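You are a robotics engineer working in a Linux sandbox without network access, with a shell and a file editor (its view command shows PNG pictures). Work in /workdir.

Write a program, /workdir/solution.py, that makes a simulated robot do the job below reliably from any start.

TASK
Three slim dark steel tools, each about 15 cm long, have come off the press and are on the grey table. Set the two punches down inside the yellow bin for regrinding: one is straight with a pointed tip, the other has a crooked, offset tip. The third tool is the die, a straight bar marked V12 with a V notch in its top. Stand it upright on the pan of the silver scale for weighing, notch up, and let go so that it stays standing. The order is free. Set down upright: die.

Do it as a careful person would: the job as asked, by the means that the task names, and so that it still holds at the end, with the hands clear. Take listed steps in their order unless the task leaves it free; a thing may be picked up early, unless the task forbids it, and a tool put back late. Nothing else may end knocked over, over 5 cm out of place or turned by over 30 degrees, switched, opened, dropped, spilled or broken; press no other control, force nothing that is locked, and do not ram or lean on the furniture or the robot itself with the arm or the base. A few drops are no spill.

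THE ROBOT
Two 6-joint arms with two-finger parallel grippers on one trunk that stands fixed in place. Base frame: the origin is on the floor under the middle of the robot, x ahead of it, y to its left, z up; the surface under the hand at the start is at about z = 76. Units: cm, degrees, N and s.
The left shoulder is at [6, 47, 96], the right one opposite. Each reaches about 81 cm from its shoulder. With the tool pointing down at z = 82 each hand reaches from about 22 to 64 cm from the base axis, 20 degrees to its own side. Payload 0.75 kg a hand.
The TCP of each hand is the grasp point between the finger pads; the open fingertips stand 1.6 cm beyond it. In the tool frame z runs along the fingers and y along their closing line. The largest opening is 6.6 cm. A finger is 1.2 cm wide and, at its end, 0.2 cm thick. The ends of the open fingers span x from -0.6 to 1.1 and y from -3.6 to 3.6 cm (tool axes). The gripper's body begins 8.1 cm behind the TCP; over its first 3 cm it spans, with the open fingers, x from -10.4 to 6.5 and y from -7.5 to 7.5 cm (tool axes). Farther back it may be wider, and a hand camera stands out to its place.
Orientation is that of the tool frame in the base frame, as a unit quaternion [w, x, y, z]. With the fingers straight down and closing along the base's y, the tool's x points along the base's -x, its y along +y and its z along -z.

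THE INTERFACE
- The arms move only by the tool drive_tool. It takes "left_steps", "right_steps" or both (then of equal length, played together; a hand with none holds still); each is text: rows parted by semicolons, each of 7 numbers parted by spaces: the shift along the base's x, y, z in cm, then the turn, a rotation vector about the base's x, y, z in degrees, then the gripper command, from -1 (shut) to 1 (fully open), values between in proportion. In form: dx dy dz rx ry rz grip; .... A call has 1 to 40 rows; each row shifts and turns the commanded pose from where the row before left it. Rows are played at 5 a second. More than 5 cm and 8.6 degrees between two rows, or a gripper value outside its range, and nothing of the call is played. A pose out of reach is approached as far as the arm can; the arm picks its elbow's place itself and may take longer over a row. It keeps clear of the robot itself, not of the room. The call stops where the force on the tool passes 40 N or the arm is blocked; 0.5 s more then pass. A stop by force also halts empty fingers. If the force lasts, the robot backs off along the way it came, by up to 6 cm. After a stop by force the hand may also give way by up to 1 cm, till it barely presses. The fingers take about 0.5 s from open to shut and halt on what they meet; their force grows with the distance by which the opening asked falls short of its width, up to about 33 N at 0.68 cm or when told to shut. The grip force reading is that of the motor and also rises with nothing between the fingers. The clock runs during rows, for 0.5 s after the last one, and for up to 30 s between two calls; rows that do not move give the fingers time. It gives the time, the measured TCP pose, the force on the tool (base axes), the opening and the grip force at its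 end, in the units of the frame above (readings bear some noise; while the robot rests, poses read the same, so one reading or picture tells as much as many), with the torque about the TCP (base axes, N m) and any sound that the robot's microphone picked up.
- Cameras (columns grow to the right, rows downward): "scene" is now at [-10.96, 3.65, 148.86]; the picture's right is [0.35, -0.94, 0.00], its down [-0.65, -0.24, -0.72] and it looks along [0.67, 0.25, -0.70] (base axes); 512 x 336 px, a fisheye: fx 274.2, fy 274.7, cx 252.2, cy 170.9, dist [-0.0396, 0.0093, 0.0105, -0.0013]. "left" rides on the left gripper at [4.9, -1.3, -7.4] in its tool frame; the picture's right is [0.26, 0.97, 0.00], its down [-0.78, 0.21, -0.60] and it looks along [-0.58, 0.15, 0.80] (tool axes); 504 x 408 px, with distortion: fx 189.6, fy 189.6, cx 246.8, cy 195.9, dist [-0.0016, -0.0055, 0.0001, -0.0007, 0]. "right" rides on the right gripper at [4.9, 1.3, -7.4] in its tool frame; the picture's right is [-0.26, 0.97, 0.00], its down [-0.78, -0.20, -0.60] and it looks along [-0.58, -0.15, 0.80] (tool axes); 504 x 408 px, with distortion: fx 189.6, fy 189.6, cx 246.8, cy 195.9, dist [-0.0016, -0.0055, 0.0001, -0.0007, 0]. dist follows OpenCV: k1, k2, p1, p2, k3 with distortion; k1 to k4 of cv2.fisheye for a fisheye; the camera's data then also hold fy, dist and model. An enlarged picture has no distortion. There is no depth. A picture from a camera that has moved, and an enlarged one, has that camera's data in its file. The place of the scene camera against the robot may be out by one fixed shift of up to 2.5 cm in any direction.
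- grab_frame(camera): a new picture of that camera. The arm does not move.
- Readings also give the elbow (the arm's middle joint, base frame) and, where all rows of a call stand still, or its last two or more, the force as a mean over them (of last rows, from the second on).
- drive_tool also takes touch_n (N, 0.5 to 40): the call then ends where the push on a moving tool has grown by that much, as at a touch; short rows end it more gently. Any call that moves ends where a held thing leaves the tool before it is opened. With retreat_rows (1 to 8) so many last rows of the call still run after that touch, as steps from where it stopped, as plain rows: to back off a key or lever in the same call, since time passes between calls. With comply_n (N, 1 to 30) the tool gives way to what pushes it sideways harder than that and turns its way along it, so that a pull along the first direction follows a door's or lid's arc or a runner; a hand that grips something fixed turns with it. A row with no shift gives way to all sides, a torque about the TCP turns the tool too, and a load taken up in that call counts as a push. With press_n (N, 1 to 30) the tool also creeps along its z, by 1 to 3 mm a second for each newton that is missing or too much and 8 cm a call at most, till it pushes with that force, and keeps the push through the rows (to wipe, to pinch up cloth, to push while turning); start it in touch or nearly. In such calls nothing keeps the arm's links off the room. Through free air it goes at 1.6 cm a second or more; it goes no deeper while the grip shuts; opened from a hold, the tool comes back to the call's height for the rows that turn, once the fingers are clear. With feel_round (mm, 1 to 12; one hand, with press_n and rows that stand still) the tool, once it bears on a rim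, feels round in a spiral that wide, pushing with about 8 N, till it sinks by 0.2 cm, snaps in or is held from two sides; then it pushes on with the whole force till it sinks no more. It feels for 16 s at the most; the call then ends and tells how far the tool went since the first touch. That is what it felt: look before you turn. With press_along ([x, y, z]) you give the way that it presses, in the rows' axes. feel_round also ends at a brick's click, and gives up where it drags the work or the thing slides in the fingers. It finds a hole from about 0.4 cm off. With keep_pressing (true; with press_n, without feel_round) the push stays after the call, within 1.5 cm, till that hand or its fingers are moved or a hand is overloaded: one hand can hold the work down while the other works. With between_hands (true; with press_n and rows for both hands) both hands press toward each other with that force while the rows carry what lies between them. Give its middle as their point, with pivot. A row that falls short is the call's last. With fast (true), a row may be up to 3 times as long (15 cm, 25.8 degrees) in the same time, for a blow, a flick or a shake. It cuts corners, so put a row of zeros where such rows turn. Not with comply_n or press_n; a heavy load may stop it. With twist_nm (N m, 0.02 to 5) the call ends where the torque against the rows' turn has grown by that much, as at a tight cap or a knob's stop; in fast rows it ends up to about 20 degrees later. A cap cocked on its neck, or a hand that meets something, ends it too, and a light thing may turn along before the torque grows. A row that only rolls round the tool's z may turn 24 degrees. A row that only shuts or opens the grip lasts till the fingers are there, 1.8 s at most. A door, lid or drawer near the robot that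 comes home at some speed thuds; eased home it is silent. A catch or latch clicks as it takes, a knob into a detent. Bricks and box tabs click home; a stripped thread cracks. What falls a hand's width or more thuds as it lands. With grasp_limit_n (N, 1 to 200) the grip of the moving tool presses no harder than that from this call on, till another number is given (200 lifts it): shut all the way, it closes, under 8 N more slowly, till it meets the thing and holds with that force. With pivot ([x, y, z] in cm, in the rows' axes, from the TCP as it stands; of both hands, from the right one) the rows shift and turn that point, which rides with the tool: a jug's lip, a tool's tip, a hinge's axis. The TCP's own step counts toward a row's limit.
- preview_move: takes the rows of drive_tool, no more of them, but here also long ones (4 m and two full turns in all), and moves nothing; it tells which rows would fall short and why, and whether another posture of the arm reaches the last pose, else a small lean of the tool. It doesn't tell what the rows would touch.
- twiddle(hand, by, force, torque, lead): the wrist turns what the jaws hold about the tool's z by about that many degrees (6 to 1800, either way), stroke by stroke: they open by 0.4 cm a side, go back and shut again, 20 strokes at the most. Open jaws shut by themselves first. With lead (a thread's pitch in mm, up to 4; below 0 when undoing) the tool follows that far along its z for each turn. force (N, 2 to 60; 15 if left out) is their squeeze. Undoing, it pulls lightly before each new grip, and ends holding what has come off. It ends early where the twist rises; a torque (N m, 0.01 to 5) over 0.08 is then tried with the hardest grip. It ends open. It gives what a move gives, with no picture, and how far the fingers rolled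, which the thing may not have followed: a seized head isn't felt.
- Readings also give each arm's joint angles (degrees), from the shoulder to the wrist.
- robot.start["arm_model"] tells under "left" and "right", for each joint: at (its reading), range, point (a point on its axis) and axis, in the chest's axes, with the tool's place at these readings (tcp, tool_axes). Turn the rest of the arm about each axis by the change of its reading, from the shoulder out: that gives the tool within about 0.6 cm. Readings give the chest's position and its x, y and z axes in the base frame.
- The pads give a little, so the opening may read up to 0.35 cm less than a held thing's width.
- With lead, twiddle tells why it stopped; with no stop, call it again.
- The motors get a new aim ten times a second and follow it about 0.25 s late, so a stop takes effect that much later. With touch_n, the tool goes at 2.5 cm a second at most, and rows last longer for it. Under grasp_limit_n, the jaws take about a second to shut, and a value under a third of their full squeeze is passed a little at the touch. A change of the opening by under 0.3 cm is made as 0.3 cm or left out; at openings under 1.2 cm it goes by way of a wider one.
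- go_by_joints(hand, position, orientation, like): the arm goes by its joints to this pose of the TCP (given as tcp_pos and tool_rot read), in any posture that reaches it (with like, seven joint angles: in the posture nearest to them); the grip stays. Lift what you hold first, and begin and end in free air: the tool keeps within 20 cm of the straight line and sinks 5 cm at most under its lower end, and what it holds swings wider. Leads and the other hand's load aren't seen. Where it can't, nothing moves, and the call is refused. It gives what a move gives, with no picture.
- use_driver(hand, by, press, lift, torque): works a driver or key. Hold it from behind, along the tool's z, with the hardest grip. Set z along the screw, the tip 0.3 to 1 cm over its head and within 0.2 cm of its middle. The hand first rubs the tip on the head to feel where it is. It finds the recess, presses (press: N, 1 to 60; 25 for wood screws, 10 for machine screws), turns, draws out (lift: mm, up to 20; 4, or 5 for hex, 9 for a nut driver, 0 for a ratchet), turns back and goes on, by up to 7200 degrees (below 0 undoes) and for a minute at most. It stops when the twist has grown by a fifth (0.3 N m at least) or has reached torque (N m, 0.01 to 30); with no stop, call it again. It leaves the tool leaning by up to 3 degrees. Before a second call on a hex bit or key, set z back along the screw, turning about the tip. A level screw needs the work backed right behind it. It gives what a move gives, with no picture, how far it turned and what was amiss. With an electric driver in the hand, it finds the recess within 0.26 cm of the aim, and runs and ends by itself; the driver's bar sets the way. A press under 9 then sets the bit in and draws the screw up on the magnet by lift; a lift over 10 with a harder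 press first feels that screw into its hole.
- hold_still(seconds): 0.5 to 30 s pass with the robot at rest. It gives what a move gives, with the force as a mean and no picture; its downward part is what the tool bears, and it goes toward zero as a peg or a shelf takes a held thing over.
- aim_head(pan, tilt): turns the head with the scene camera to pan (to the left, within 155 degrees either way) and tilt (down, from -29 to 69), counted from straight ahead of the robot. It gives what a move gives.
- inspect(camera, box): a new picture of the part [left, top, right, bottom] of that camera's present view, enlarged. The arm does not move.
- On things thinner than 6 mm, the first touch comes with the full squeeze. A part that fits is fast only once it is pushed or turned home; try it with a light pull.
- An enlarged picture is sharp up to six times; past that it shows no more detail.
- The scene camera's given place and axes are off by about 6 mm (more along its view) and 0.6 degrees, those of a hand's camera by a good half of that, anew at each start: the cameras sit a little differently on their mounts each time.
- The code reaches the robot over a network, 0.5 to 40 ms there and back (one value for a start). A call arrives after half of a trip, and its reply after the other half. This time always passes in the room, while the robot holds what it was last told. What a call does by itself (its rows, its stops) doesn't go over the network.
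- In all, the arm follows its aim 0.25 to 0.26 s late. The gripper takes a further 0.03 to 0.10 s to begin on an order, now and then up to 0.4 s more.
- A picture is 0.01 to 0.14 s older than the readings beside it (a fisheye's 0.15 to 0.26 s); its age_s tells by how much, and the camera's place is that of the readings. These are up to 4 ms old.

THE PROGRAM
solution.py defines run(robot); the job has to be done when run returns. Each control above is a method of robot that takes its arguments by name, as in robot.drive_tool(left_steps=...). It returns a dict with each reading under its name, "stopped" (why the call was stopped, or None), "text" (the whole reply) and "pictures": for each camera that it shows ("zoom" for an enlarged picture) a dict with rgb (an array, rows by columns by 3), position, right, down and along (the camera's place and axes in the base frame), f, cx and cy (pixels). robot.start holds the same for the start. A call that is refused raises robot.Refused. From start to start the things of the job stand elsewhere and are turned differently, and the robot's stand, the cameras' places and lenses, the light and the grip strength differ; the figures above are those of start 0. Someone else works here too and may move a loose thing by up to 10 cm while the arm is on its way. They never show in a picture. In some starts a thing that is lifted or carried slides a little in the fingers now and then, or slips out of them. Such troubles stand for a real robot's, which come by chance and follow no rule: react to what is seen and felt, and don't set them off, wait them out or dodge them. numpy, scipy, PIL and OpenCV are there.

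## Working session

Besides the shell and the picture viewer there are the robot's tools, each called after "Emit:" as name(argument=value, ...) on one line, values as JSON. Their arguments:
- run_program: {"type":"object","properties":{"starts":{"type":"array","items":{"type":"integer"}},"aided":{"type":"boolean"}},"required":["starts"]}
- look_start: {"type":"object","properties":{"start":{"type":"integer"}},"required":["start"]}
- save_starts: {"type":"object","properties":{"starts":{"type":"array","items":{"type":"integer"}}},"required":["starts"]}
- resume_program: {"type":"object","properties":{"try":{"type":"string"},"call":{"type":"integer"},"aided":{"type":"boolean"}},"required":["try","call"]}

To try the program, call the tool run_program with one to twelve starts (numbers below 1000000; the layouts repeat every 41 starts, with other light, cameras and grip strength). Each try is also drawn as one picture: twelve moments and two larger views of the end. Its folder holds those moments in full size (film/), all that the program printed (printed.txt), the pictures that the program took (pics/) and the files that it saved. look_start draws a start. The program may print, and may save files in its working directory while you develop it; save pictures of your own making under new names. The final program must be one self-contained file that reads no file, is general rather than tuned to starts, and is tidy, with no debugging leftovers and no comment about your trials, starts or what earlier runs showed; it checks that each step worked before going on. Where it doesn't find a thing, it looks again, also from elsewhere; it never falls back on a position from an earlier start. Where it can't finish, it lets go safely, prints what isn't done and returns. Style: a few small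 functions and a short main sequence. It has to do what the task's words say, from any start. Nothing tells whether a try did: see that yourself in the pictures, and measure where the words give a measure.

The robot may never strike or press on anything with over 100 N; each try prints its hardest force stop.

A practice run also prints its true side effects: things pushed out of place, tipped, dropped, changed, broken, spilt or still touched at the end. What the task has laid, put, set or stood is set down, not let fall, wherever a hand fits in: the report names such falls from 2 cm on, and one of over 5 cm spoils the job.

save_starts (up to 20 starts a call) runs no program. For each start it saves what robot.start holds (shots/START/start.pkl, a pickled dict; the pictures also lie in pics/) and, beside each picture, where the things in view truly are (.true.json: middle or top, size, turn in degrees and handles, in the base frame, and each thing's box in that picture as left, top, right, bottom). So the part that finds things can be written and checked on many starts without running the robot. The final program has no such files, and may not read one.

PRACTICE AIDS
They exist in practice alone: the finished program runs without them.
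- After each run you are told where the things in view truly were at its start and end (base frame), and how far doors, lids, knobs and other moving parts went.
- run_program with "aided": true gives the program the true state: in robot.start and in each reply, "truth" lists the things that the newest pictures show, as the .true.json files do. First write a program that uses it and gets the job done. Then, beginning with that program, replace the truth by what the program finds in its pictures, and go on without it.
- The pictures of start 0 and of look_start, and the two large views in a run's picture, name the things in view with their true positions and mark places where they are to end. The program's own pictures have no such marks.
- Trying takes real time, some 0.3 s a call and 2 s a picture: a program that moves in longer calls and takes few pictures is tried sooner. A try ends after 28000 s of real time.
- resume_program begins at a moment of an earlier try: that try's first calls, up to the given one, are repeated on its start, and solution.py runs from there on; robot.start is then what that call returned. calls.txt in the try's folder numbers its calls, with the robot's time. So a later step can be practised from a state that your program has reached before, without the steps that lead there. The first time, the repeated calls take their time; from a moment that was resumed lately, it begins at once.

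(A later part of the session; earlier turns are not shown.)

```bash
cd /workdir && cp -r src /tmp/src_031 && cat mk.sh && ./mk.sh final && wc solution.py && sed -n 1,330p solution.py
```

```text
#!/bin/bash
# mk.sh exp.py : experiment on top of src p1..p3 ; mk.sh dev : whole program with logging ; mk.sh final
cd /workdir
case $1 in
 final) cat src/p*.py > solution.py;;
 dev) cat src/p*.py devwrap.py > solution.py; [ -n "$2" ] && echo "_TEST=$2" >> solution.py;;
 *) cat src/p[123]*.py exp_common.py $1 devwrap.py > solution.py;;
esac
python3 -c "import ast;ast.parse(open('solution.py').read())"
 1183  7225 58967 solution.py
"""Stands the V12 die on the scale's pan, notch up, and lays the two punches in the yellow bin.

Things are found by fitting the edges of their shapes to the pictures. The same fit, on bin and scale, shows how the
cameras and the soft arms truly stand. Each step is checked, and a thing that is moved or lost is sought again.
"""
from contextlib import suppress
from functools import cache, partial
from itertools import compress, product

import cv2
import numpy as np
from scipy.spatial import ConvexHull
from scipy.spatial.transform import Rotation

TABLE = 76.0
UP = np.array([0.0, 0.0, 1.0])


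# ---------------------------------------------------------------- poses (4 x 4 matrices, cm and degrees)

def pose(at=(0, 0, 0), turn=(0, 0, 0)):
    """The pose at a place, turned by a rotation or a rotation vector. Stacks of either give a stack of poses."""
    matrix = (turn if isinstance(turn, Rotation) else Rotation.from_rotvec(turn, degrees=True)).as_matrix()
    out = np.zeros(np.broadcast_shapes(np.shape(at)[:-1], matrix.shape[:-2]) + (4, 4))
    out[..., :3, :3], out[..., :3, 3], out[..., 3, 3] = matrix, at, 1
    return out


def turn_of(frame):
    return Rotation.from_matrix(frame[..., :3, :3])


def apply(frame, points):
    shift = frame[:3, 3] if frame.ndim == 2 else frame[:, None, :3, 3]
    return np.asarray(points) @ frame[..., :3, :3].swapaxes(-1, -2) + shift


def inverse(frame):
    return np.linalg.inv(frame)


def step_between(start, end):
    """Shift and rotation vector, in base axes, that take one pose to the other."""
    return np.r_[end[:3, 3] - start[:3, 3], (turn_of(end) * turn_of(start).inv()).as_rotvec(degrees=True)]


def stepped(frame, step):
    step = np.r_[step, np.zeros(6 - len(step))]
    return pose(frame[:3, 3] + step[:3], Rotation.from_rotvec(step[3:], degrees=True) * turn_of(frame))


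def norm(vector):
    return np.linalg.norm(vector, axis=-1)


def unit(vector):
    return vector / np.maximum(norm(vector), 1e-9)[..., None]


def excess(value, limit):
    return np.maximum(value - limit, 0)


def bearing(vector):
    return np.degrees(np.arctan2(vector[..., 1], vector[..., 0]))


def box(xs, ys, zs):
    return np.array([(x, y, z) for x in xs for y in ys for z in zs], float)


# ---------------------------------------------------------------- shapes

class Shape:
    """Flat faces with points along their edges. `look` is 'dark', 'bright' or 'yellow' against the table."""

    def __init__(self, faces, look, spacing):
        self.faces = [np.array(face, float) for face in faces]
        self.look = look
        self.normals = np.array([unit(np.cross(f, np.roll(f, -1, 0)).sum(0)) for f in self.faces])
        self.middles = np.array([face.mean(0) for face in self.faces])
        self.corners = np.unique(np.vstack(self.faces), axis=0)
        edges = {tuple(sorted((tuple(a), tuple(b)))) for f in self.faces for a, b in zip(f, np.roll(f, -1, 0))}
        points, tangents = [], []
        for a, b in np.array(sorted(edges)):
            count = round(norm(b - a) / spacing)
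            points += [a + (b - a) * (i + 0.5) / count for i in range(count)]
            tangents += [unit(b - a)] * count
        self.points, self.tangents = np.array(points), np.array(tangents)


def prism(outline, low, high):
    """The faces of a counter-clockwise outline drawn out along z; the two caps come last."""
    sides = [[(*a, low), (*b, low), (*b, high), (*a, high)] for a, b in zip(outline, outline[1:] + outline[:1])]
    return sides + [[(*p, low) for p in outline[::-1]], [(*p, high) for p in outline]]


def mirrored(half):
    return [(x, -y) for x, y in half] + [(x, y) for x, y in half[::-1] if y]


def rounded_rectangle(half_length, half_width, radius):
    return [(np.sign(np.cos(mid)) * (half_length - radius) + radius * np.cos(mid + arc),
             np.sign(np.sin(mid)) * (half_width - radius) + radius * np.sin(mid + arc))
            for mid in np.radians([45, 135, 225, 315]) for arc in np.radians([-45, -15, 15, 45])]


def bin_faces():
    """A stacking bin with its low front at +x; each wall is seen from both sides."""
    (x, y), cut = BIN_HALF, 0.35
    rim = [(x, y - 1.2), (x, y - cut), (x - cut, y), (cut - x, y), (-x, y - cut)]
    rim += [(a, -b) for a, b in rim[::-1]]
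    foot = [(a - 0.2 * np.sign(a), b - 0.2 * np.sign(b), 0) for a, b in rim]
    faces = [[foot[i], foot[i + 1], (*rim[i + 1], BIN_HEIGHT), (*rim[i], BIN_HEIGHT)] for i in range(len(rim) - 1)]
    faces += [[foot[-1], foot[0], (*rim[0], BIN_FRONT), (*rim[-1], BIN_FRONT)], foot[::-1]]
    return faces + [face[::-1] for face in faces]


def on_edge(a, b):
    """The stance of a tool that rests on the line from a to b of its outline."""
    rolled = pose(turn=[90, 0, 0]) @ pose(turn=-bearing(np.subtract(b, a)) * UP)
    return pose(-apply(rolled, [*a, 0])[2] * UP) @ rolled


BIN_HALF, BIN_HEIGHT, BIN_FRONT, BIN_FLOOR = np.array([11.75, 7.5]), 12.5, 6.5, 0.4
SCALE_HALF, PAN_HEIGHT, HALF_THICK = np.array([11, 8.5]), 1.8, 0.75
# The tools' x runs from the tang to the tip or the notch, their z through the thickness.
STRAIGHT = Shape(prism(mirrored([(-7.8, 1), (-6.85, 1), (-6.85, .5), (-5, .5), (-5, 1.4), (-2.4, 1.4), (-2.05, 1.1),
                                 (5.4, 1.1), (7.8, 0)]), -HALF_THICK, HALF_THICK), 'dark', 0.5)
OFFSET = Shape(prism([(-7.5, -1.2), (-7.1, -1.2), (-7.1, -1), (-5.25, -1), (-5.25, -1.9), (-.25, -1.9), (1.95, .1),
                      (4.55, .1), (7, -.85), (7.5, -.55), (4.75, 1.9), (.55, 1.9), (0, .9), (-5.25, .9), (-5.25, 0),
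                      (-7.1, 0), (-7.1, .2), (-7.5, .2)], -HALF_THICK, HALF_THICK), 'dark', 0.5)
DIE = Shape(prism(mirrored([(-7.5, .65), (-5.5, .65), (-5.5, 2), (-2.5, 2), (-1.5, 1.7), (7.5, 1.7), (7.5, .6),
                            (6.9, 0)]), -HALF_THICK, HALF_THICK), 'dark', 0.5)
SCALE = Shape(prism(rounded_rectangle(*SCALE_HALF, 2.0), PAN_HEIGHT - 0.5, PAN_HEIGHT), 'bright', 0.7)
BIN = Shape(bin_faces(), 'yellow', 1.0)

FLAT, FLIPPED = pose([0, 0, HALF_THICK]), pose([0, 0, HALF_THICK], [180, 0, 0])
UPRIGHT = pose([0, 0, 7.5], [0, -90, 0])
STRAIGHT_STANCES = FLAT, on_edge((-2.4, -1.4), (5.4, -1.1))
OFFSET_STANCES = FLAT, FLIPPED, on_edge((.55, 1.9), (-5.25, .9)), on_edge((-5.25, -1.9), (-.25, -1.9))
DIE_STANCES = UPRIGHT, FLAT, on_edge((-2.5, -2), (7.5, -1.7))


# ---------------------------------------------------------------- fitting shapes to pictures

HIDDEN = 9
FAVOUR = 0.05


class Body:
    """A pose that a fit may move away from where it is expected, within `doubt` (cm and degrees, base axes)."""

    def __init__(self, expected, doubt, shape=None):
        self.pose, self.expected, self.doubt, self.shape = expected, expected, doubt, shape


class View:
    """An enlarged picture, taken by a camera that rides on the body `carrier`."""

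    def __init__(self, picture, carrier, carrier_as_read):
        self.f, self.centre = picture['f'], np.array([picture['cx'], picture['cy']])
        self.carrier, self.mount = carrier, inverse(carrier_as_read) @ camera_pose(picture)
        self.rgb = picture['rgb'].astype(np.float32)
        self.hidden = np.zeros(self.rgb.shape[:2], np.uint8)
        self.slopes, self.directions = {}, {}

    @property
    def camera(self):
        return self.carrier.pose @ self.mount

    def pixels(self, points):
        local = apply(inverse(self.camera), points)
        return local[..., :2] / np.maximum(local[..., 2:], 0.5) * self.f + self.centre

    def paint(self, canvas, points, value):
        corners = np.clip(self.pixels(points), -2e4, 2e4)
        cv2.fillPoly(canvas, [np.int32(corners * 16)], value, shift=4)

    def image(self, look):
        """The picture as that look shows in it: yellowness (positive where yellow) or else brightness."""
        red, green, blue = np.moveaxis(self.rgb, -1, 0)
        if look == 'yellow':
            return np.clip(np.log((np.minimum(red, green * 1.2) + 12) / (blue + 12)) - 0.45, -0.3, 0.3)
        return np.log((red + green + blue) / 3 + 15)

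    def slope(self, look, blur):
        """The gradient of that image, in contrast per blur length."""
        if (look, blur) not in self.slopes:
            image = cv2.GaussianBlur(self.image(look), (0, 0), blur)
            self.slopes[look, blur] = np.dstack(np.gradient(image)[::-1]) * np.float32(2.5 * blur)
        return self.slopes[look, blur]

    def direction(self, look, blur):
        """The same with strong edges held down, and none where the view is hidden."""
        if (look, blur) not in self.directions:
            slope = self.slope(look, blur) * (self.hidden == 0)[..., None]
            self.directions[look, blur] = slope / (norm(slope)[..., None] + np.float32(0.1))
        return self.directions[look, blur]


def camera_pose(picture):
    axes = np.transpose([picture['right'], picture['down'], picture['along']])
    return pose(picture['position'], Rotation.from_matrix(axes))


def sample(image, pixels, outside=0, mode=cv2.INTER_LINEAR):
    return cv2.remap(image, np.float32(pixels), None, mode, borderValue=outside)


def visible_edges(view, shape, frame, masked=True):
    """Edge points that the view shows: places, picture normals toward the brighter side, and if that side is known."""
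    eye = apply(inverse(frame), view.camera[:3, 3])
    facing = np.flatnonzero(((eye - shape.middles) * shape.normals).sum(1) > 0)
    tones = np.zeros(view.hidden.shape, np.int16)
    for i in sorted(facing, key=lambda i: (len(shape.faces[i]) > 4, -norm(eye - shape.middles[i]))):
        shiny = frame[2, :3] @ shape.normals[i] > 0.6
        view.paint(tones, apply(frame, shape.faces[i]), 2 if shape.look != 'dark' else 1 if shiny else -2)
    if masked:
        tones[view.hidden > 0] = HIDDEN
    points = apply(frame, shape.points)
    pixels = view.pixels(points)
    along = unit(view.pixels(points + 0.05 * shape.tangents @ frame[:3, :3].T) - pixels)
    normals = along[:, ::-1] * (1, -1)
    sides = pixels[:, None] + normals[:, None] * [[1.5], [-1.5]]
    ahead, behind = sample(tones, sides, HIDDEN, cv2.INTER_NEAREST).T
    seen = (ahead != behind) & (ahead != HIDDEN) & (behind != HIDDEN) & (apply(inverse(view.camera), points)[:, 2] > 2)
    return points[seen], (normals * np.sign(ahead - behind)[:, None])[seen], (abs(ahead - behind) > 1)[seen]


def edge_offsets(view, body, reach):
    """For each visible edge point, how many pixels away the picture has that edge, and how clearly."""
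    points, normals, signed = visible_edges(view, body.shape, body.pose)
    if not len(points):
        return points, normals, np.zeros(0), np.zeros(0)
    span = np.linspace(-1, 1, 21)
    probes = view.pixels(points)[:, None] + normals[:, None] * (span * reach)[:, None]
    blur = 1.2 if reach < 8 else 2.0
    contrast = (sample(view.slope(body.shape.look, blur), probes) * normals[:, None]).sum(-1)
    contrast = np.where(signed[:, None], np.maximum(contrast, 0), abs(contrast))
    contrast[sample(view.hidden, probes, 1, cv2.INTER_NEAREST) > 0] = 0
    best = np.clip(np.argmax(np.sqrt(contrast) * (1 - 0.5 * span ** 2), 1), 1, len(span) - 2)
    rows = np.arange(len(best))
    before, peak, after = (contrast[rows, best + i] for i in (-1, 0, 1))
    between = np.clip((after - before) / np.maximum(2 * (2 * peak - before - after), 1e-6), -1, 1)
    return points, normals, (span[best] + 0.1 * between) * reach, peak ** 2 / (peak ** 2 + 0.08 ** 2)


def bodies_in(sights):
    return list(dict.fromkeys(body for view, thing in sights for body in (view.carrier, thing)))


def fit(sights, reach, bodies=None):
    """Moves the bodies, or all things and cameras, till the edges of each (view, thing) lie on those in the picture."""
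    bodies = bodies or bodies_in(sights)
    inverse_doubt = 1 / np.concatenate([body.doubt for body in bodies])
    for reach in np.r_[np.geomspace(reach, 3, 9), 3, 3]:
        normal = np.diag(inverse_doubt ** 2)
        wish = np.concatenate([step_between(body.pose, body.expected) for body in bodies]) * inverse_doubt ** 2
        for view, thing in sights:
            points, normals, offsets, clarity = edge_offsets(view, thing, reach)
            local = apply(inverse(view.camera), points)
            pull = np.c_[normals, -(normals * local[:, :2]).sum(1) / local[:, 2]] * view.f / local[:, 2:]
            pull = pull @ view.camera[:3, :3].T
            rows = np.hstack([np.c_[pull, np.radians(np.cross(points - body.pose[:3, 3], pull))]
                              * ((body is thing) - (body is view.carrier)) for body in bodies])
            weights = clarity / (1 + (offsets / (0.3 * reach)) ** 2) / (0.5 * reach) ** 2
            normal += rows.T @ (rows * weights[:, None])
            wish += rows.T @ (weights * offsets)
        damping = np.tile([1, 1, 1, 0.05, 0.05, 0.05], len(bodies)) * 0.3
        for body, step in zip(bodies, np.linalg.solve(normal + np.diag(damping), wish).reshape(-1, 6)):
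            body.pose = stepped(body.pose, step)


def match(sights):
    """The share of the visible edges that the pictures confirm; a few edge points count for little."""
    confirmed, total = 0, 15
    for view, thing in sights:
        points, _, offsets, clarity = edge_offsets(view, thing, 4.0)
        slack = 1 + 0.06 * view.f / norm(points - view.camera[:3, 3])
        confirmed, total = confirmed + (clarity / (1 + (offsets / slack) ** 4)).sum(), total + len(points)
    return confirmed / total


def bin_overlap(view, frame):
    """How well the bin's silhouette at that pose covers the yellow in the picture; it tells the bin's ends apart."""
    silhouette = np.zeros_like(view.hidden)
    for face in BIN.faces:
        view.paint(silhouette, apply(frame, face), 1)
    return view.image('yellow')[silhouette > view.hidden].sum()


def best_fit(thing, trials, reach, support=None):
    """Fits the thing from each (guess, views) and keeps the first fit or a clearly better one; gives its sights.

    With supporting sights of other things, the cameras are fitted along with it.
    """
    everything = bodies_in([(view, thing) for _, views in trials for view in views] + (support or []))
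    before, outcomes = [body.pose for body in everything], []
    for guess, views in trials:
        for body, frame in zip(everything, before):
            body.pose = frame
        thing.pose = thing.expected = guess
        sights = [(view, thing) for view in views]
        fit(sights + (support or []), reach, [thing] if support is None else None)
        outcomes.append((match(sights), sights, [body.pose for body in everything]))
    _, sights, after = max(outcomes, key=lambda outcome: outcome[0] + FAVOUR * (outcome is outcomes[0]))
    for body, frame in zip(everything, after):
        body.pose = frame
    thing.expected = thing.pose
    return sights


def agreement(view, shape, frame, moves, blur):
    """How well the picture shows the shape after each of the moves (base frame) from that pose."""
    points, normals, signed = visible_edges(view, shape, frame, masked=False)
    if len(points) < 15:
        return np.zeros(len(moves))
    keep = slice(None, None, 1 + len(points) // 80)
    to_camera = np.float32(inverse(view.camera) @ moves)[:, :3].reshape(-1, 4)
    local = (np.float32(np.insert(points[keep], 3, 1, axis=1)) @ to_camera.T).reshape(-1, len(moves), 3)
    pixels = local[..., :2] / np.maximum(local[..., 2:], 0.5) * view.f + np.float32(view.centre)
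    alike = np.einsum('psk,pk->ps', sample(view.direction(shape.look, blur), pixels), np.float32(normals[keep]))
    return np.where(signed[keep, None], alike, abs(alike)).mean(0)


def search(view, shape, starts, half, cell, count=3):
    """Slides each start pose over the table by up to `half`; gives the (score, pose) that the picture shows best."""
    axis = np.arange(-half, half + cell / 2, cell)
    shifts = box(axis, axis, (0,))
```

```bash
cd /workdir && sed -n 331,760p solution.py
```

```text
    blur = round(max(1.2, 0.4 * cell * view.f / norm(starts[0][:3, 3] - view.camera[:3, 3])), 1)
    scores = np.array([agreement(view, shape, start, pose(shifts), blur) for start in starts])
    found = []
    for _ in range(count):
        start, shift = np.unravel_index(scores.argmax(), scores.shape)
        found.append((scores.max(), stepped(starts[start], shifts[shift])))
        alike = [norm(step_between(other, starts[start])[3:]) < 25 for other in starts]
        scores[np.ix_(alike, norm(shifts - shifts[shift]) < 2.5)] = -1
    return found


def align(hand, sights):
    """Finds how a hand truly stands by what its camera shows: fits it from where it is and from the likeliest turns."""
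    outcomes, guesses = [], [hand.pose]
    hand.pose, eye = hand.expected, sights[0][0].camera[:3, 3]
    turns = box(*[np.arange(-7.5, 8, 1.5)] * 3)
    moves = pose(eye, turns) @ pose(-eye)
    scores = sum(agreement(view, thing.shape, thing.pose, inverse(moves), 2.5) for view, thing in sights)
    scores -= (norm(turns) / 40) ** 2
    for _ in range(3):
        guesses.append(moves[scores.argmax()] @ hand.expected)
        scores[norm(turns - turns[scores.argmax()]) < 3.5] = -1
    for hand.pose in guesses:
        fit(sights, 14, [hand])
        outcomes.append((match(sights) - (norm(step_between(hand.expected, hand.pose)[3:]) / 25) ** 2, hand.pose))
    hand.pose = max(outcomes, key=lambda outcome: outcome[0])[1]


# ---------------------------------------------------------------- the arms

DOWN = pose(turn=[0, 180, 0])
ARM_LENGTH, EASY_REACH, HAND_LENGTH = 60.6, 54.5, 20.0
WIDE_OPEN, LYING_OPENING, RELEASE_OPENING = 6.6, 5.4, 3.6
TRAVEL_HEIGHT = TABLE + 27
FINGER = np.array([(x, y, z) for x, thickness, z in [(-.6, .3, 1.6), (1.1, .3, 1.6), (2.9, 2.2, -3.2), (2.9, 2.2, -4.5),
                                                     (-2.3, 2.4, -5), (2.2, 3, -8.1), (-2.3, 3, -8.1)]
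                   for y in (0, thickness)])
PAD = np.array([0.25, 0, 0.7])


class Trouble(Exception):
    """A step did not work; the job goes on with a new look."""


def tool_pose(at, heading, pitch=0.0, roll=0.0):
    """Fingers down with the camera looking toward `heading`, then pointed that way by `pitch` and rolled."""
    angles = np.stack(np.broadcast_arrays(heading, np.negative(pitch), roll), -1)
    return pose(at, Rotation.from_euler('ZYX', angles, degrees=True)) @ DOWN


def swung(held, angle):
    """A held thing's pose in the tool frame, once it has turned between the pads."""
    return pose(PAD, np.multiply.outer(angle, [0, 1, 0])) @ pose(-PAD) @ held


class Arm:
    """One arm. `pose` is where its tool truly is: the reading, put right by what the cameras last showed."""

    doubt = (0.6, 0.6, 0.6, 2.0, 2.0, 2.0)

    def __init__(self, robot, side):
        self.robot, self.side, self.sign = robot, side, 1 if side == 'left' else -1
        self.shoulder = np.add(robot.start['chest position'], robot.start['arm_model'][side]['point'][1])
        self.reply, self.error, self.bias = robot.start, np.eye(4), np.zeros(3)
        self.opening, self.load, self.taken_at, self.misses, self.picture = WIDE_OPEN, None, None, [], None
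        self.expected = self.read
        self.mount = inverse(self.read) @ camera_pose(robot.start['pictures'][side])

    @property
    def read(self):
        return pose(self.reply[self.side + '_tcp_pos'],
                    Rotation.from_quat(np.roll(self.reply[self.side + '_tool_rot'], -1)))

    @property
    def pose(self):
        return self.read @ self.error

    @pose.setter
    def pose(self, frame):
        self.error = inverse(self.read) @ frame

    @property
    def width(self):
        return self.reply[self.side + '_grip_width']

    @property
    def held(self):
        return inverse(self.pose) @ self.load.pose

    def hand_parts(self, width):
        """The hand as convex parts in the tool frame: two fingers, rail, body and the two camera housings."""
        finger = FINGER + (0, width / 2, 0)
        return [finger, finger * (1, -1, 1), box((-2.6, 2.6), (-7.5, 7.5), (-10.6, -8.1)),
                box((-3, 3), (-3, 3), (-23, -10)), box((3.9, 6.3), (0, -2.5 * self.sign), (-9, -6.5)),
                box((-10.4, -5.5), (-2.3, 2.3), (-14, -9.3))]

    def parts(self):
        """Hand and links as convex parts in the base frame."""
        joint = box(*[(-3.5, 3.5)] * 3)
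        shoulder, elbow, wrist = self.shoulder, self.reply[self.side + '_elbow'], self.wrist(self.pose) + self.shoulder
        links = [np.vstack([joint + a, joint + b]) for a, b in ((shoulder, elbow), (elbow, wrist))]
        return [apply(self.pose, part) for part in self.hand_parts(self.width)] + links

    def wrist(self, tools):
        return tools[..., :3, 3] - HAND_LENGTH * tools[..., :3, 2] - self.shoulder

    def forearm(self, tools):
        """The forearm's axes at these tool poses: z along it, x to its underside."""
        wrist = self.wrist(tools)
        steep = np.arccos(unit(wrist)[..., 2]) + np.arccos(np.minimum(norm(wrist) / ARM_LENGTH, 1))
        return Rotation.from_euler('ZY', np.stack([bearing(wrist), np.degrees(steep)], -1), degrees=True)

    def against_forearm(self, tools):
        return self.forearm(tools).inv() * turn_of(tools)

    def strain(self, tools):
        """How near a tool pose comes to the arm's full stretch, its joint limits or a straight wrist."""
        distance = norm(self.wrist(tools))
        roll, bend, spin = abs(self.against_forearm(tools).as_euler('ZYZ', degrees=True)).T
        return (excess(distance, EASY_REACH) ** 2 / 2 + excess(22, distance) + excess(30, bend) ** 2 / 100
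                + (excess(bend, 115) + excess(roll, 120) + excess(spin, 160)) / 4)

    def within_reach(self, tool, reach=EASY_REACH):
        """The pose, leaned out or in as far as needed to keep the elbow bent and the wrist from flipping over."""
        leans = np.outer(sorted(np.arange(-45, 60, 0.25), key=abs), unit(np.cross(tool[:3, 3] - self.shoulder, UP)))
        leaned = pose(tool[:3, 3], Rotation.from_rotvec(leans, degrees=True) * turn_of(tool))
        down, aside, _ = self.against_forearm(leaned).apply(UP).T
        stretched = excess(norm(self.wrist(leaned)), reach + 1e-6)
        return leaned[np.argmin(stretched + 20 * excess(0.25, np.maximum(down, abs(aside))))]

    def polar(self, tool):
        """Bearing and distance from the shoulder, height, and the tool's heading off that bearing, pitch and roll."""
        out = tool[:3, 3] - self.shoulder
        heading, dip, roll = turn_of(tool @ DOWN).as_euler('ZYX', degrees=True)
        spin = (heading - bearing(out) + 180) % 360 - 180
        return np.array([bearing(out), norm(out[:2]), tool[2, 3], spin, -dip, roll])

    def from_polar(self, azimuth, distance, height, spin, pitch, roll):
        at = apply(pose([*self.shoulder[:2], height], azimuth * UP), [distance, 0, 0])
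        return tool_pose(at, azimuth + spin, pitch, roll)

    def drive(self, steps, **options):
        """Plays the steps and tells if they all ran; a held thing rides along."""
        grip = 2 * self.opening / WIDE_OPEN - 1
        held = self.held if self.load else None
        for first in range(0, len(steps), 40):
            rows = ';'.join(' '.join(f'{value:.4f}' for value in (*step, grip)) for step in steps[first:first + 40])
            try:
                self.reply = self.robot.drive_tool(**{self.side + '_steps': rows}, **options)
            except self.robot.Refused as refusal:
                raise Trouble(f'a move was refused: {refusal}') from refusal
            self.picture, self.bias = None, turn_of(self.error).as_rotvec(degrees=True)
            if self.load:
                self.load.pose = self.pose @ held
                if self.width < HALF_THICK:
                    lost, self.load, lost.pose = self.load, None, None
                    raise Trouble(f'the {lost.name} left the fingers')
            if self.reply['stopped']:
                return False
        return True

    def follow(self, path, speed, **options):
        """Moves through the tool poses at `speed` cm a row. Steps count from the reading, so sag stays made up for."""
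        steps = []
        for start, end in zip([self.pose, *path], path):
            step = step_between(start, end)
            count = int(max(norm(step[:3]) / speed, norm(step[3:]) / min(3 * speed, 8))) + 1
            steps += [step / count] * count
        return self.drive(steps, **options)

    def settle(self, target, slack=0.3):
        """Takes up what the soft joints lag behind."""
        for _ in range(4):
            miss = step_between(self.pose, target)
            near = norm(miss[:3]) < slack and norm(miss[3:]) < 5 * slack
            if near or not self.follow([stepped(self.pose, 0.8 * miss)], 0.5):
                break

    def feel_down(self, height):
        """Lowers the tool to a touch at about that height; a stop higher up may come from friction."""
        for touch, slack in ((8, 0.75), (14, 0.85), (20, 0.95), (30, 1.05)):
            self.follow([stepped(self.pose, (height - 0.7 - self.pose[2, 3]) * UP)], 0.15, touch_n=touch)
            if self.read[2, 3] < height + slack:
                return
        raise Trouble(f'the {self.side} hand does not get down')

    def sweep(self, stops, speed):
        """Moves through the polar stops, round the shoulder."""
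        reach = max(EASY_REACH, norm(self.wrist(self.from_polar(*stops[-1]))))
        path = []
        for start, end in zip([self.polar(self.pose), *stops], stops):
            change = abs(end - start)
            count = int(1.2 * max(norm(change[:3]) / speed, (change[0] + norm(change[3:])) / min(3 * speed, 8))) + 1
            path += [self.within_reach(self.from_polar(*at), reach) for at in np.linspace(start, end, count + 1)[1:]]
        return self.follow(path, 1.3 * speed)

    def travel(self, target, height=TRAVEL_HEIGHT):
        """Up, round at the lesser reach, and down to the target. Friction alone can stop a move, so it tries again."""
        for speed in np.array([1, 0.5, 0.3]) * (2 if self.load else 3.5):
            start, end = self.polar(self.pose), self.polar(target)
            inner, outer = sorted((start, end), key=lambda stop: stop[1])
            corner = np.r_[outer[0], inner[1:]]
            over = [np.r_[stop[:2], max(stop[2], height), stop[3:]] for stop in (start, corner, end)]
            near = norm(step_between(self.pose, target)[:2]) < 3 and abs(end - start)[3:].max() < 20
            if self.sweep([end] if near else [*over, end], speed) and norm(step_between(self.pose, target)[:3]) < 6:
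                return
        raise Trouble(f'the {self.side} arm was stopped on its way')

    def grip(self, opening):
        """Opens or shuts the fingers on the spot."""
        self.opening, self.load = opening, None
        if not any(self.drive(np.zeros((3, 6))) for _ in range(3)):
            raise Trouble(f'the {self.side} fingers were stopped')

    def park(self, aside=47, heading=0):
        """Waits on its own side, that far from the middle."""
        home = tool_pose([30, aside * self.sign, TABLE + 30], -heading * self.sign)
        if norm(step_between(self.pose, home)[:3]) > 5:
            self.travel(home)


# ---------------------------------------------------------------- finding things

RESTING = (2, 2, 0.01, 0.01, 0.01, 6)
LOOSE = (1.5, 1.5, 1.5, 8, 8, 8)
SEEN = 0.55
SPOT = 0.5
TILES = [(x, y, TABLE) for x in (34, 58) for y in (-36, -12, 12, 36)]


class Thing(Body):
    """`stances` are the ways it can rest; `holds` are points between parallel flanks, in its own frame."""

    def __init__(self, name, shape, stances, holds=()):
        super().__init__(None, RESTING, shape)
        self.name, self.stances, self.holds = name, stances, np.array(holds, float)

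    @property
    def corners(self):
        return apply(self.pose, self.shape.corners)

    @property
    def middle(self):
        return apply(self.pose, self.shape.corners.mean(0))

    @property
    def stands(self):
        return self.pose is not None and self.pose[2, 0] > 0.9


def spun(frame, most=180, step=5):
    """The pose turned about the vertical, step by step up to `most` degrees either way."""
    return [stepped(frame, [0, 0, 0, 0, 0, yaw]) for yaw in range(-most, most + 1, step)]


def candidates(thing, searches, half, cell, ground=None):
    """The trials worth fitting, best first, from sliding the start poses of each (view, starts) over the table."""
    found = [(score, guess, [view]) for view, starts in searches
             for score, guess in search(view, thing.shape, starts, half, cell) if score > 0
             if not ground or abs(apply(guess, thing.shape.corners)[:, 2].min() - ground(guess[:3, 3])[2]) < 1.5]
    found.sort(key=lambda each: -each[0])
    return [(guess, views) for score, guess, views in found if score >= 0.8 * found[0][0]]


class Cell:
    """The robot, its cameras and what they have shown."""

    def __init__(self, robot):
        self.robot = robot
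        self.arms = self.left, self.right = Arm(robot, 'left'), Arm(robot, 'right')
        self.landmarks = self.bin, self.scale = Thing('bin', BIN, [np.eye(4)]), Thing('scale', SCALE, [np.eye(4)])
        self.die = Thing('die', DIE, DIE_STANCES, [(5, 0, 0)])
        self.punches = [Thing('straight punch', STRAIGHT, STRAIGHT_STANCES, [(3.2, 0, 0), (-3.7, 0, 0)]),
                        Thing('offset punch', OFFSET, OFFSET_STANCES, [(3.3, 1, 0), (-3.7, -0.5, 0)])]
        self.covered = np.zeros((0, 3))
        robot.aim_head(pan=0, tilt=46)
        self.head_as_read = camera_pose(robot.grab_frame(camera='scene')['pictures']['scene'])
        self.head = Body(self.head_as_read, (1.2, 1.2, 1.2, 0.5, 0.5, 0.5))

    @property
    def pan(self):
        """The middle of the scale's pan."""
        return self.scale.pose[:3, 3] + (1.8, 0, PAN_HEIGHT)

    def other(self, arm):
        return self.left if arm is self.right else self.right

    def others(self, thing):
        """The other things whose places are known."""
        everything = *self.landmarks, self.die, *self.punches
        return [other for other in everything if other is not thing and other.pose is not None]

    def zoom(self, points=None, arm=None):
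        """An enlarged picture that holds the points, or all the view, from that hand or else the scene camera."""
        camera = arm.side if arm else 'scene'
        lens = self.robot.start['pictures'][camera]
        size = np.array(lens['rgb'].shape[1::-1])
        frame = [0, 0, *size]
        if points is not None:
            local = apply(inverse(arm.pose @ arm.mount if arm else self.head.pose), points)
            angle = np.arctan2(norm(local[:, :2]), local[:, 2])
            pixels = unit(local[:, :2]) * lens['f'] * (np.tan(angle) if arm else angle)[:, None]
            half = np.clip(np.ptp(pixels, axis=0).max() / 2 + 10, 43, 160)
            middle = np.clip((pixels.min(0) + pixels.max(0)) / 2 + (lens['cx'], lens['cy']), half, size - half)
            frame = [*(middle - half), *(middle + half)]
        return self.robot.inspect(camera=camera, box=[int(side) for side in frame])['pictures']['zoom']

    def scene_view(self, thing, picture=None):
        """The scene camera's view of the thing, from that picture or a new one."""
        self.head.expected = pose(self.head.pose[:3, 3], turn_of(self.head_as_read))
        view = View(picture or self.zoom(thing.corners), self.head, self.head_as_read)
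        return self.masked(view, thing, self.left.parts() + self.right.parts())

    def hand_view(self, thing, arm):
        """The hand camera's view of the thing; its picture is kept till the arm moves."""
        if arm.picture is None:
            arm.picture = self.zoom(arm=arm)
        arm.expected = arm.read @ pose(turn=0.8 * arm.bias)
        return self.masked(View(arm.picture, arm, arm.read), thing, arm.parts()[:3] + self.other(arm).parts())

    def masked(self, view, thing, parts):
        """Marks where those parts of the robot, and things in front, hide the thing."""
        eye = view.camera[:3, 3]
        for part in parts:
            if (apply(inverse(view.camera), part)[:, 2] > 1).any():
                outline = cv2.convexHull(np.float32(view.pixels(part)), returnPoints=False).ravel()
                view.paint(view.hidden, part[outline], 1)
        for other in self.others(thing):
            if other not in self.landmarks and (thing.pose is None or thing in self.landmarks):
                hides = np.ones(len(other.shape.faces), bool)
            elif thing.pose is not None:
                near, far = apply(inverse(other.pose), [eye, thing.middle])[:, None] - other.shape.middles
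                hides = (near * other.shape.normals).sum(1) * (far * other.shape.normals).sum(1) < 0
            else:
                continue
            for face in compress(other.shape.faces, hides):
                view.paint(view.hidden, apply(other.pose, face), 1)
        view.hidden = cv2.dilate(view.hidden, cv2.getStructuringElement(cv2.MORPH_ELLIPSE, (11, 11)))
        return view

    def track(self, landmark):
        """Measures bin or scale with the scene camera, also if it has been moved; gives the sights of it."""
        known = landmark.pose
        sights = best_fit(landmark, [(known, [self.scene_view(landmark)])], 8)
        if match(sights) < SEEN:
            wide = self.scene_view(landmark, self.zoom(landmark.middle + box((-22, 22), (-22, 22), (0,))))
            trials = candidates(landmark, [(wide, spun(known, 60))], 12, 1.0)
            moved = best_fit(landmark, trials or [(known, [wide])], 12)
            if match(moved) > SEEN:
                return moved
            landmark.pose = landmark.expected = known
        return sights

    def orient(self, *arms):
        """Finds by bin and scale how the cameras truly stand; gives the sights that show this."""
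        landmarks = [landmark for landmark in self.landmarks if landmark.pose is not None]
        sights = [sight for landmark in landmarks for sight in self.track(landmark)]
        if landmarks:
            for arm in arms:
                from_hand = [(self.hand_view(landmark, arm), landmark) for landmark in landmarks]
                align(arm, from_hand)
                sights += from_hand
            fit(sights, 8)
        return sights

    def ground(self, place):
        """The spot on which a thing at that place rests: on the table, on the scale or across the bin's rim."""
        for landmark, half, height in ((self.scale, SCALE_HALF, PAN_HEIGHT), (self.bin, BIN_HALF, BIN_HEIGHT)):
            if landmark.pose is not None and (abs(apply(inverse(landmark.pose), place)[:2]) < half).all():
                return np.r_[place[:2], TABLE + height]
        return np.r_[place[:2], TABLE]

    def places(self):
        """Spots round which to search, so that table, scale and bin are covered."""
        return TILES + [self.ground(other.pose[:3, 3]) for other in self.landmarks if other.pose is not None]

    def search_for(self, thing, places, arms=()):
        """Searches round each (view, place) for the thing, stance by stance; a second camera checks what is found."""
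        thing.pose, thing.doubt, most = None, RESTING, 20 if thing is self.scale else 180
        support, best = self.orient(*arms), (SEEN, None)
        for stance in thing.stances:
            searches = [(view, spun(pose(place) @ stance, most)) for view, place in places]
            trials = candidates(thing, searches, 13, 1.0 if thing in self.landmarks else 0.6, self.ground)
            for thing.pose, views in trials if arms else ():
                nearer = min(arms, key=lambda arm: norm(arm.pose[:3, 3] - thing.middle))
                views.append(self.scene_view(thing) if views[0].carrier is nearer else self.hand_view(thing, nearer))
            if not trials:
                continue
            sights = best_fit(thing, trials, 10, support)
            views = [view for view, _ in sights]
            if thing.stands:
                best_fit(thing, [(guess, views) for guess in spun(thing.pose, 80, 20)], 10, support)
            elif thing is self.bin:
                best_fit(thing, [(max(spun(thing.pose, step=180), key=partial(bin_overlap, views[0])), views)], 10)
            best = max(best, (max(match(sights), match(sights[:1]) - 0.1), thing.pose), key=lambda each: each[0])
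            if best[0] > SEEN + 0.08:
                break
        thing.pose = thing.expected = best[1]
        return thing.pose is not None

    def survey(self, *things):
        """Looks everything over with the scene camera; a thing that it misses is left without a pose."""
        shots = [(self.zoom(place + box((-19, 19), (-19, 19), (0, 6))), place) for place in self.places()]
        for thing in things:
            thing.pose = None
            places = [(self.scene_view(thing, picture), place) for picture, place in shots]
            self.search_for(thing, places, () if thing in self.landmarks else self.arms)

    def scout(self, thing):
        """Seeks the thing with the hands' cameras, over one place after the other; tells if it is found."""
        for place in sorted(self.places(), key=lambda place: place[1]):
            arm = self.left if place[1] > 0 else self.right
            self.other(arm).park()
            azimuth, distance, *_ = arm.polar(pose(place))
            height = max(TRAVEL_HEIGHT, place[2] + 20)
            arm.travel(arm.within_reach(arm.from_polar(azimuth, max(distance - 12, 26), height, 0, 10, 0)))
            if self.search_for(thing, [(self.hand_view(thing, arm), place)], [arm]):
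                break
        arm.park()
        return thing.pose is not None

    def seek(self, thing):
        """Looks for a thing whose place is not known, first from afar; tells if it is found."""
        self.back_away()
        self.survey(thing)
        return thing.pose is not None or self.scout(thing)

    def back_away(self):
        """Brings the empty hands to where they are clear of everything and their cameras overlook the table."""
        for arm in (self.right, self.left):
```

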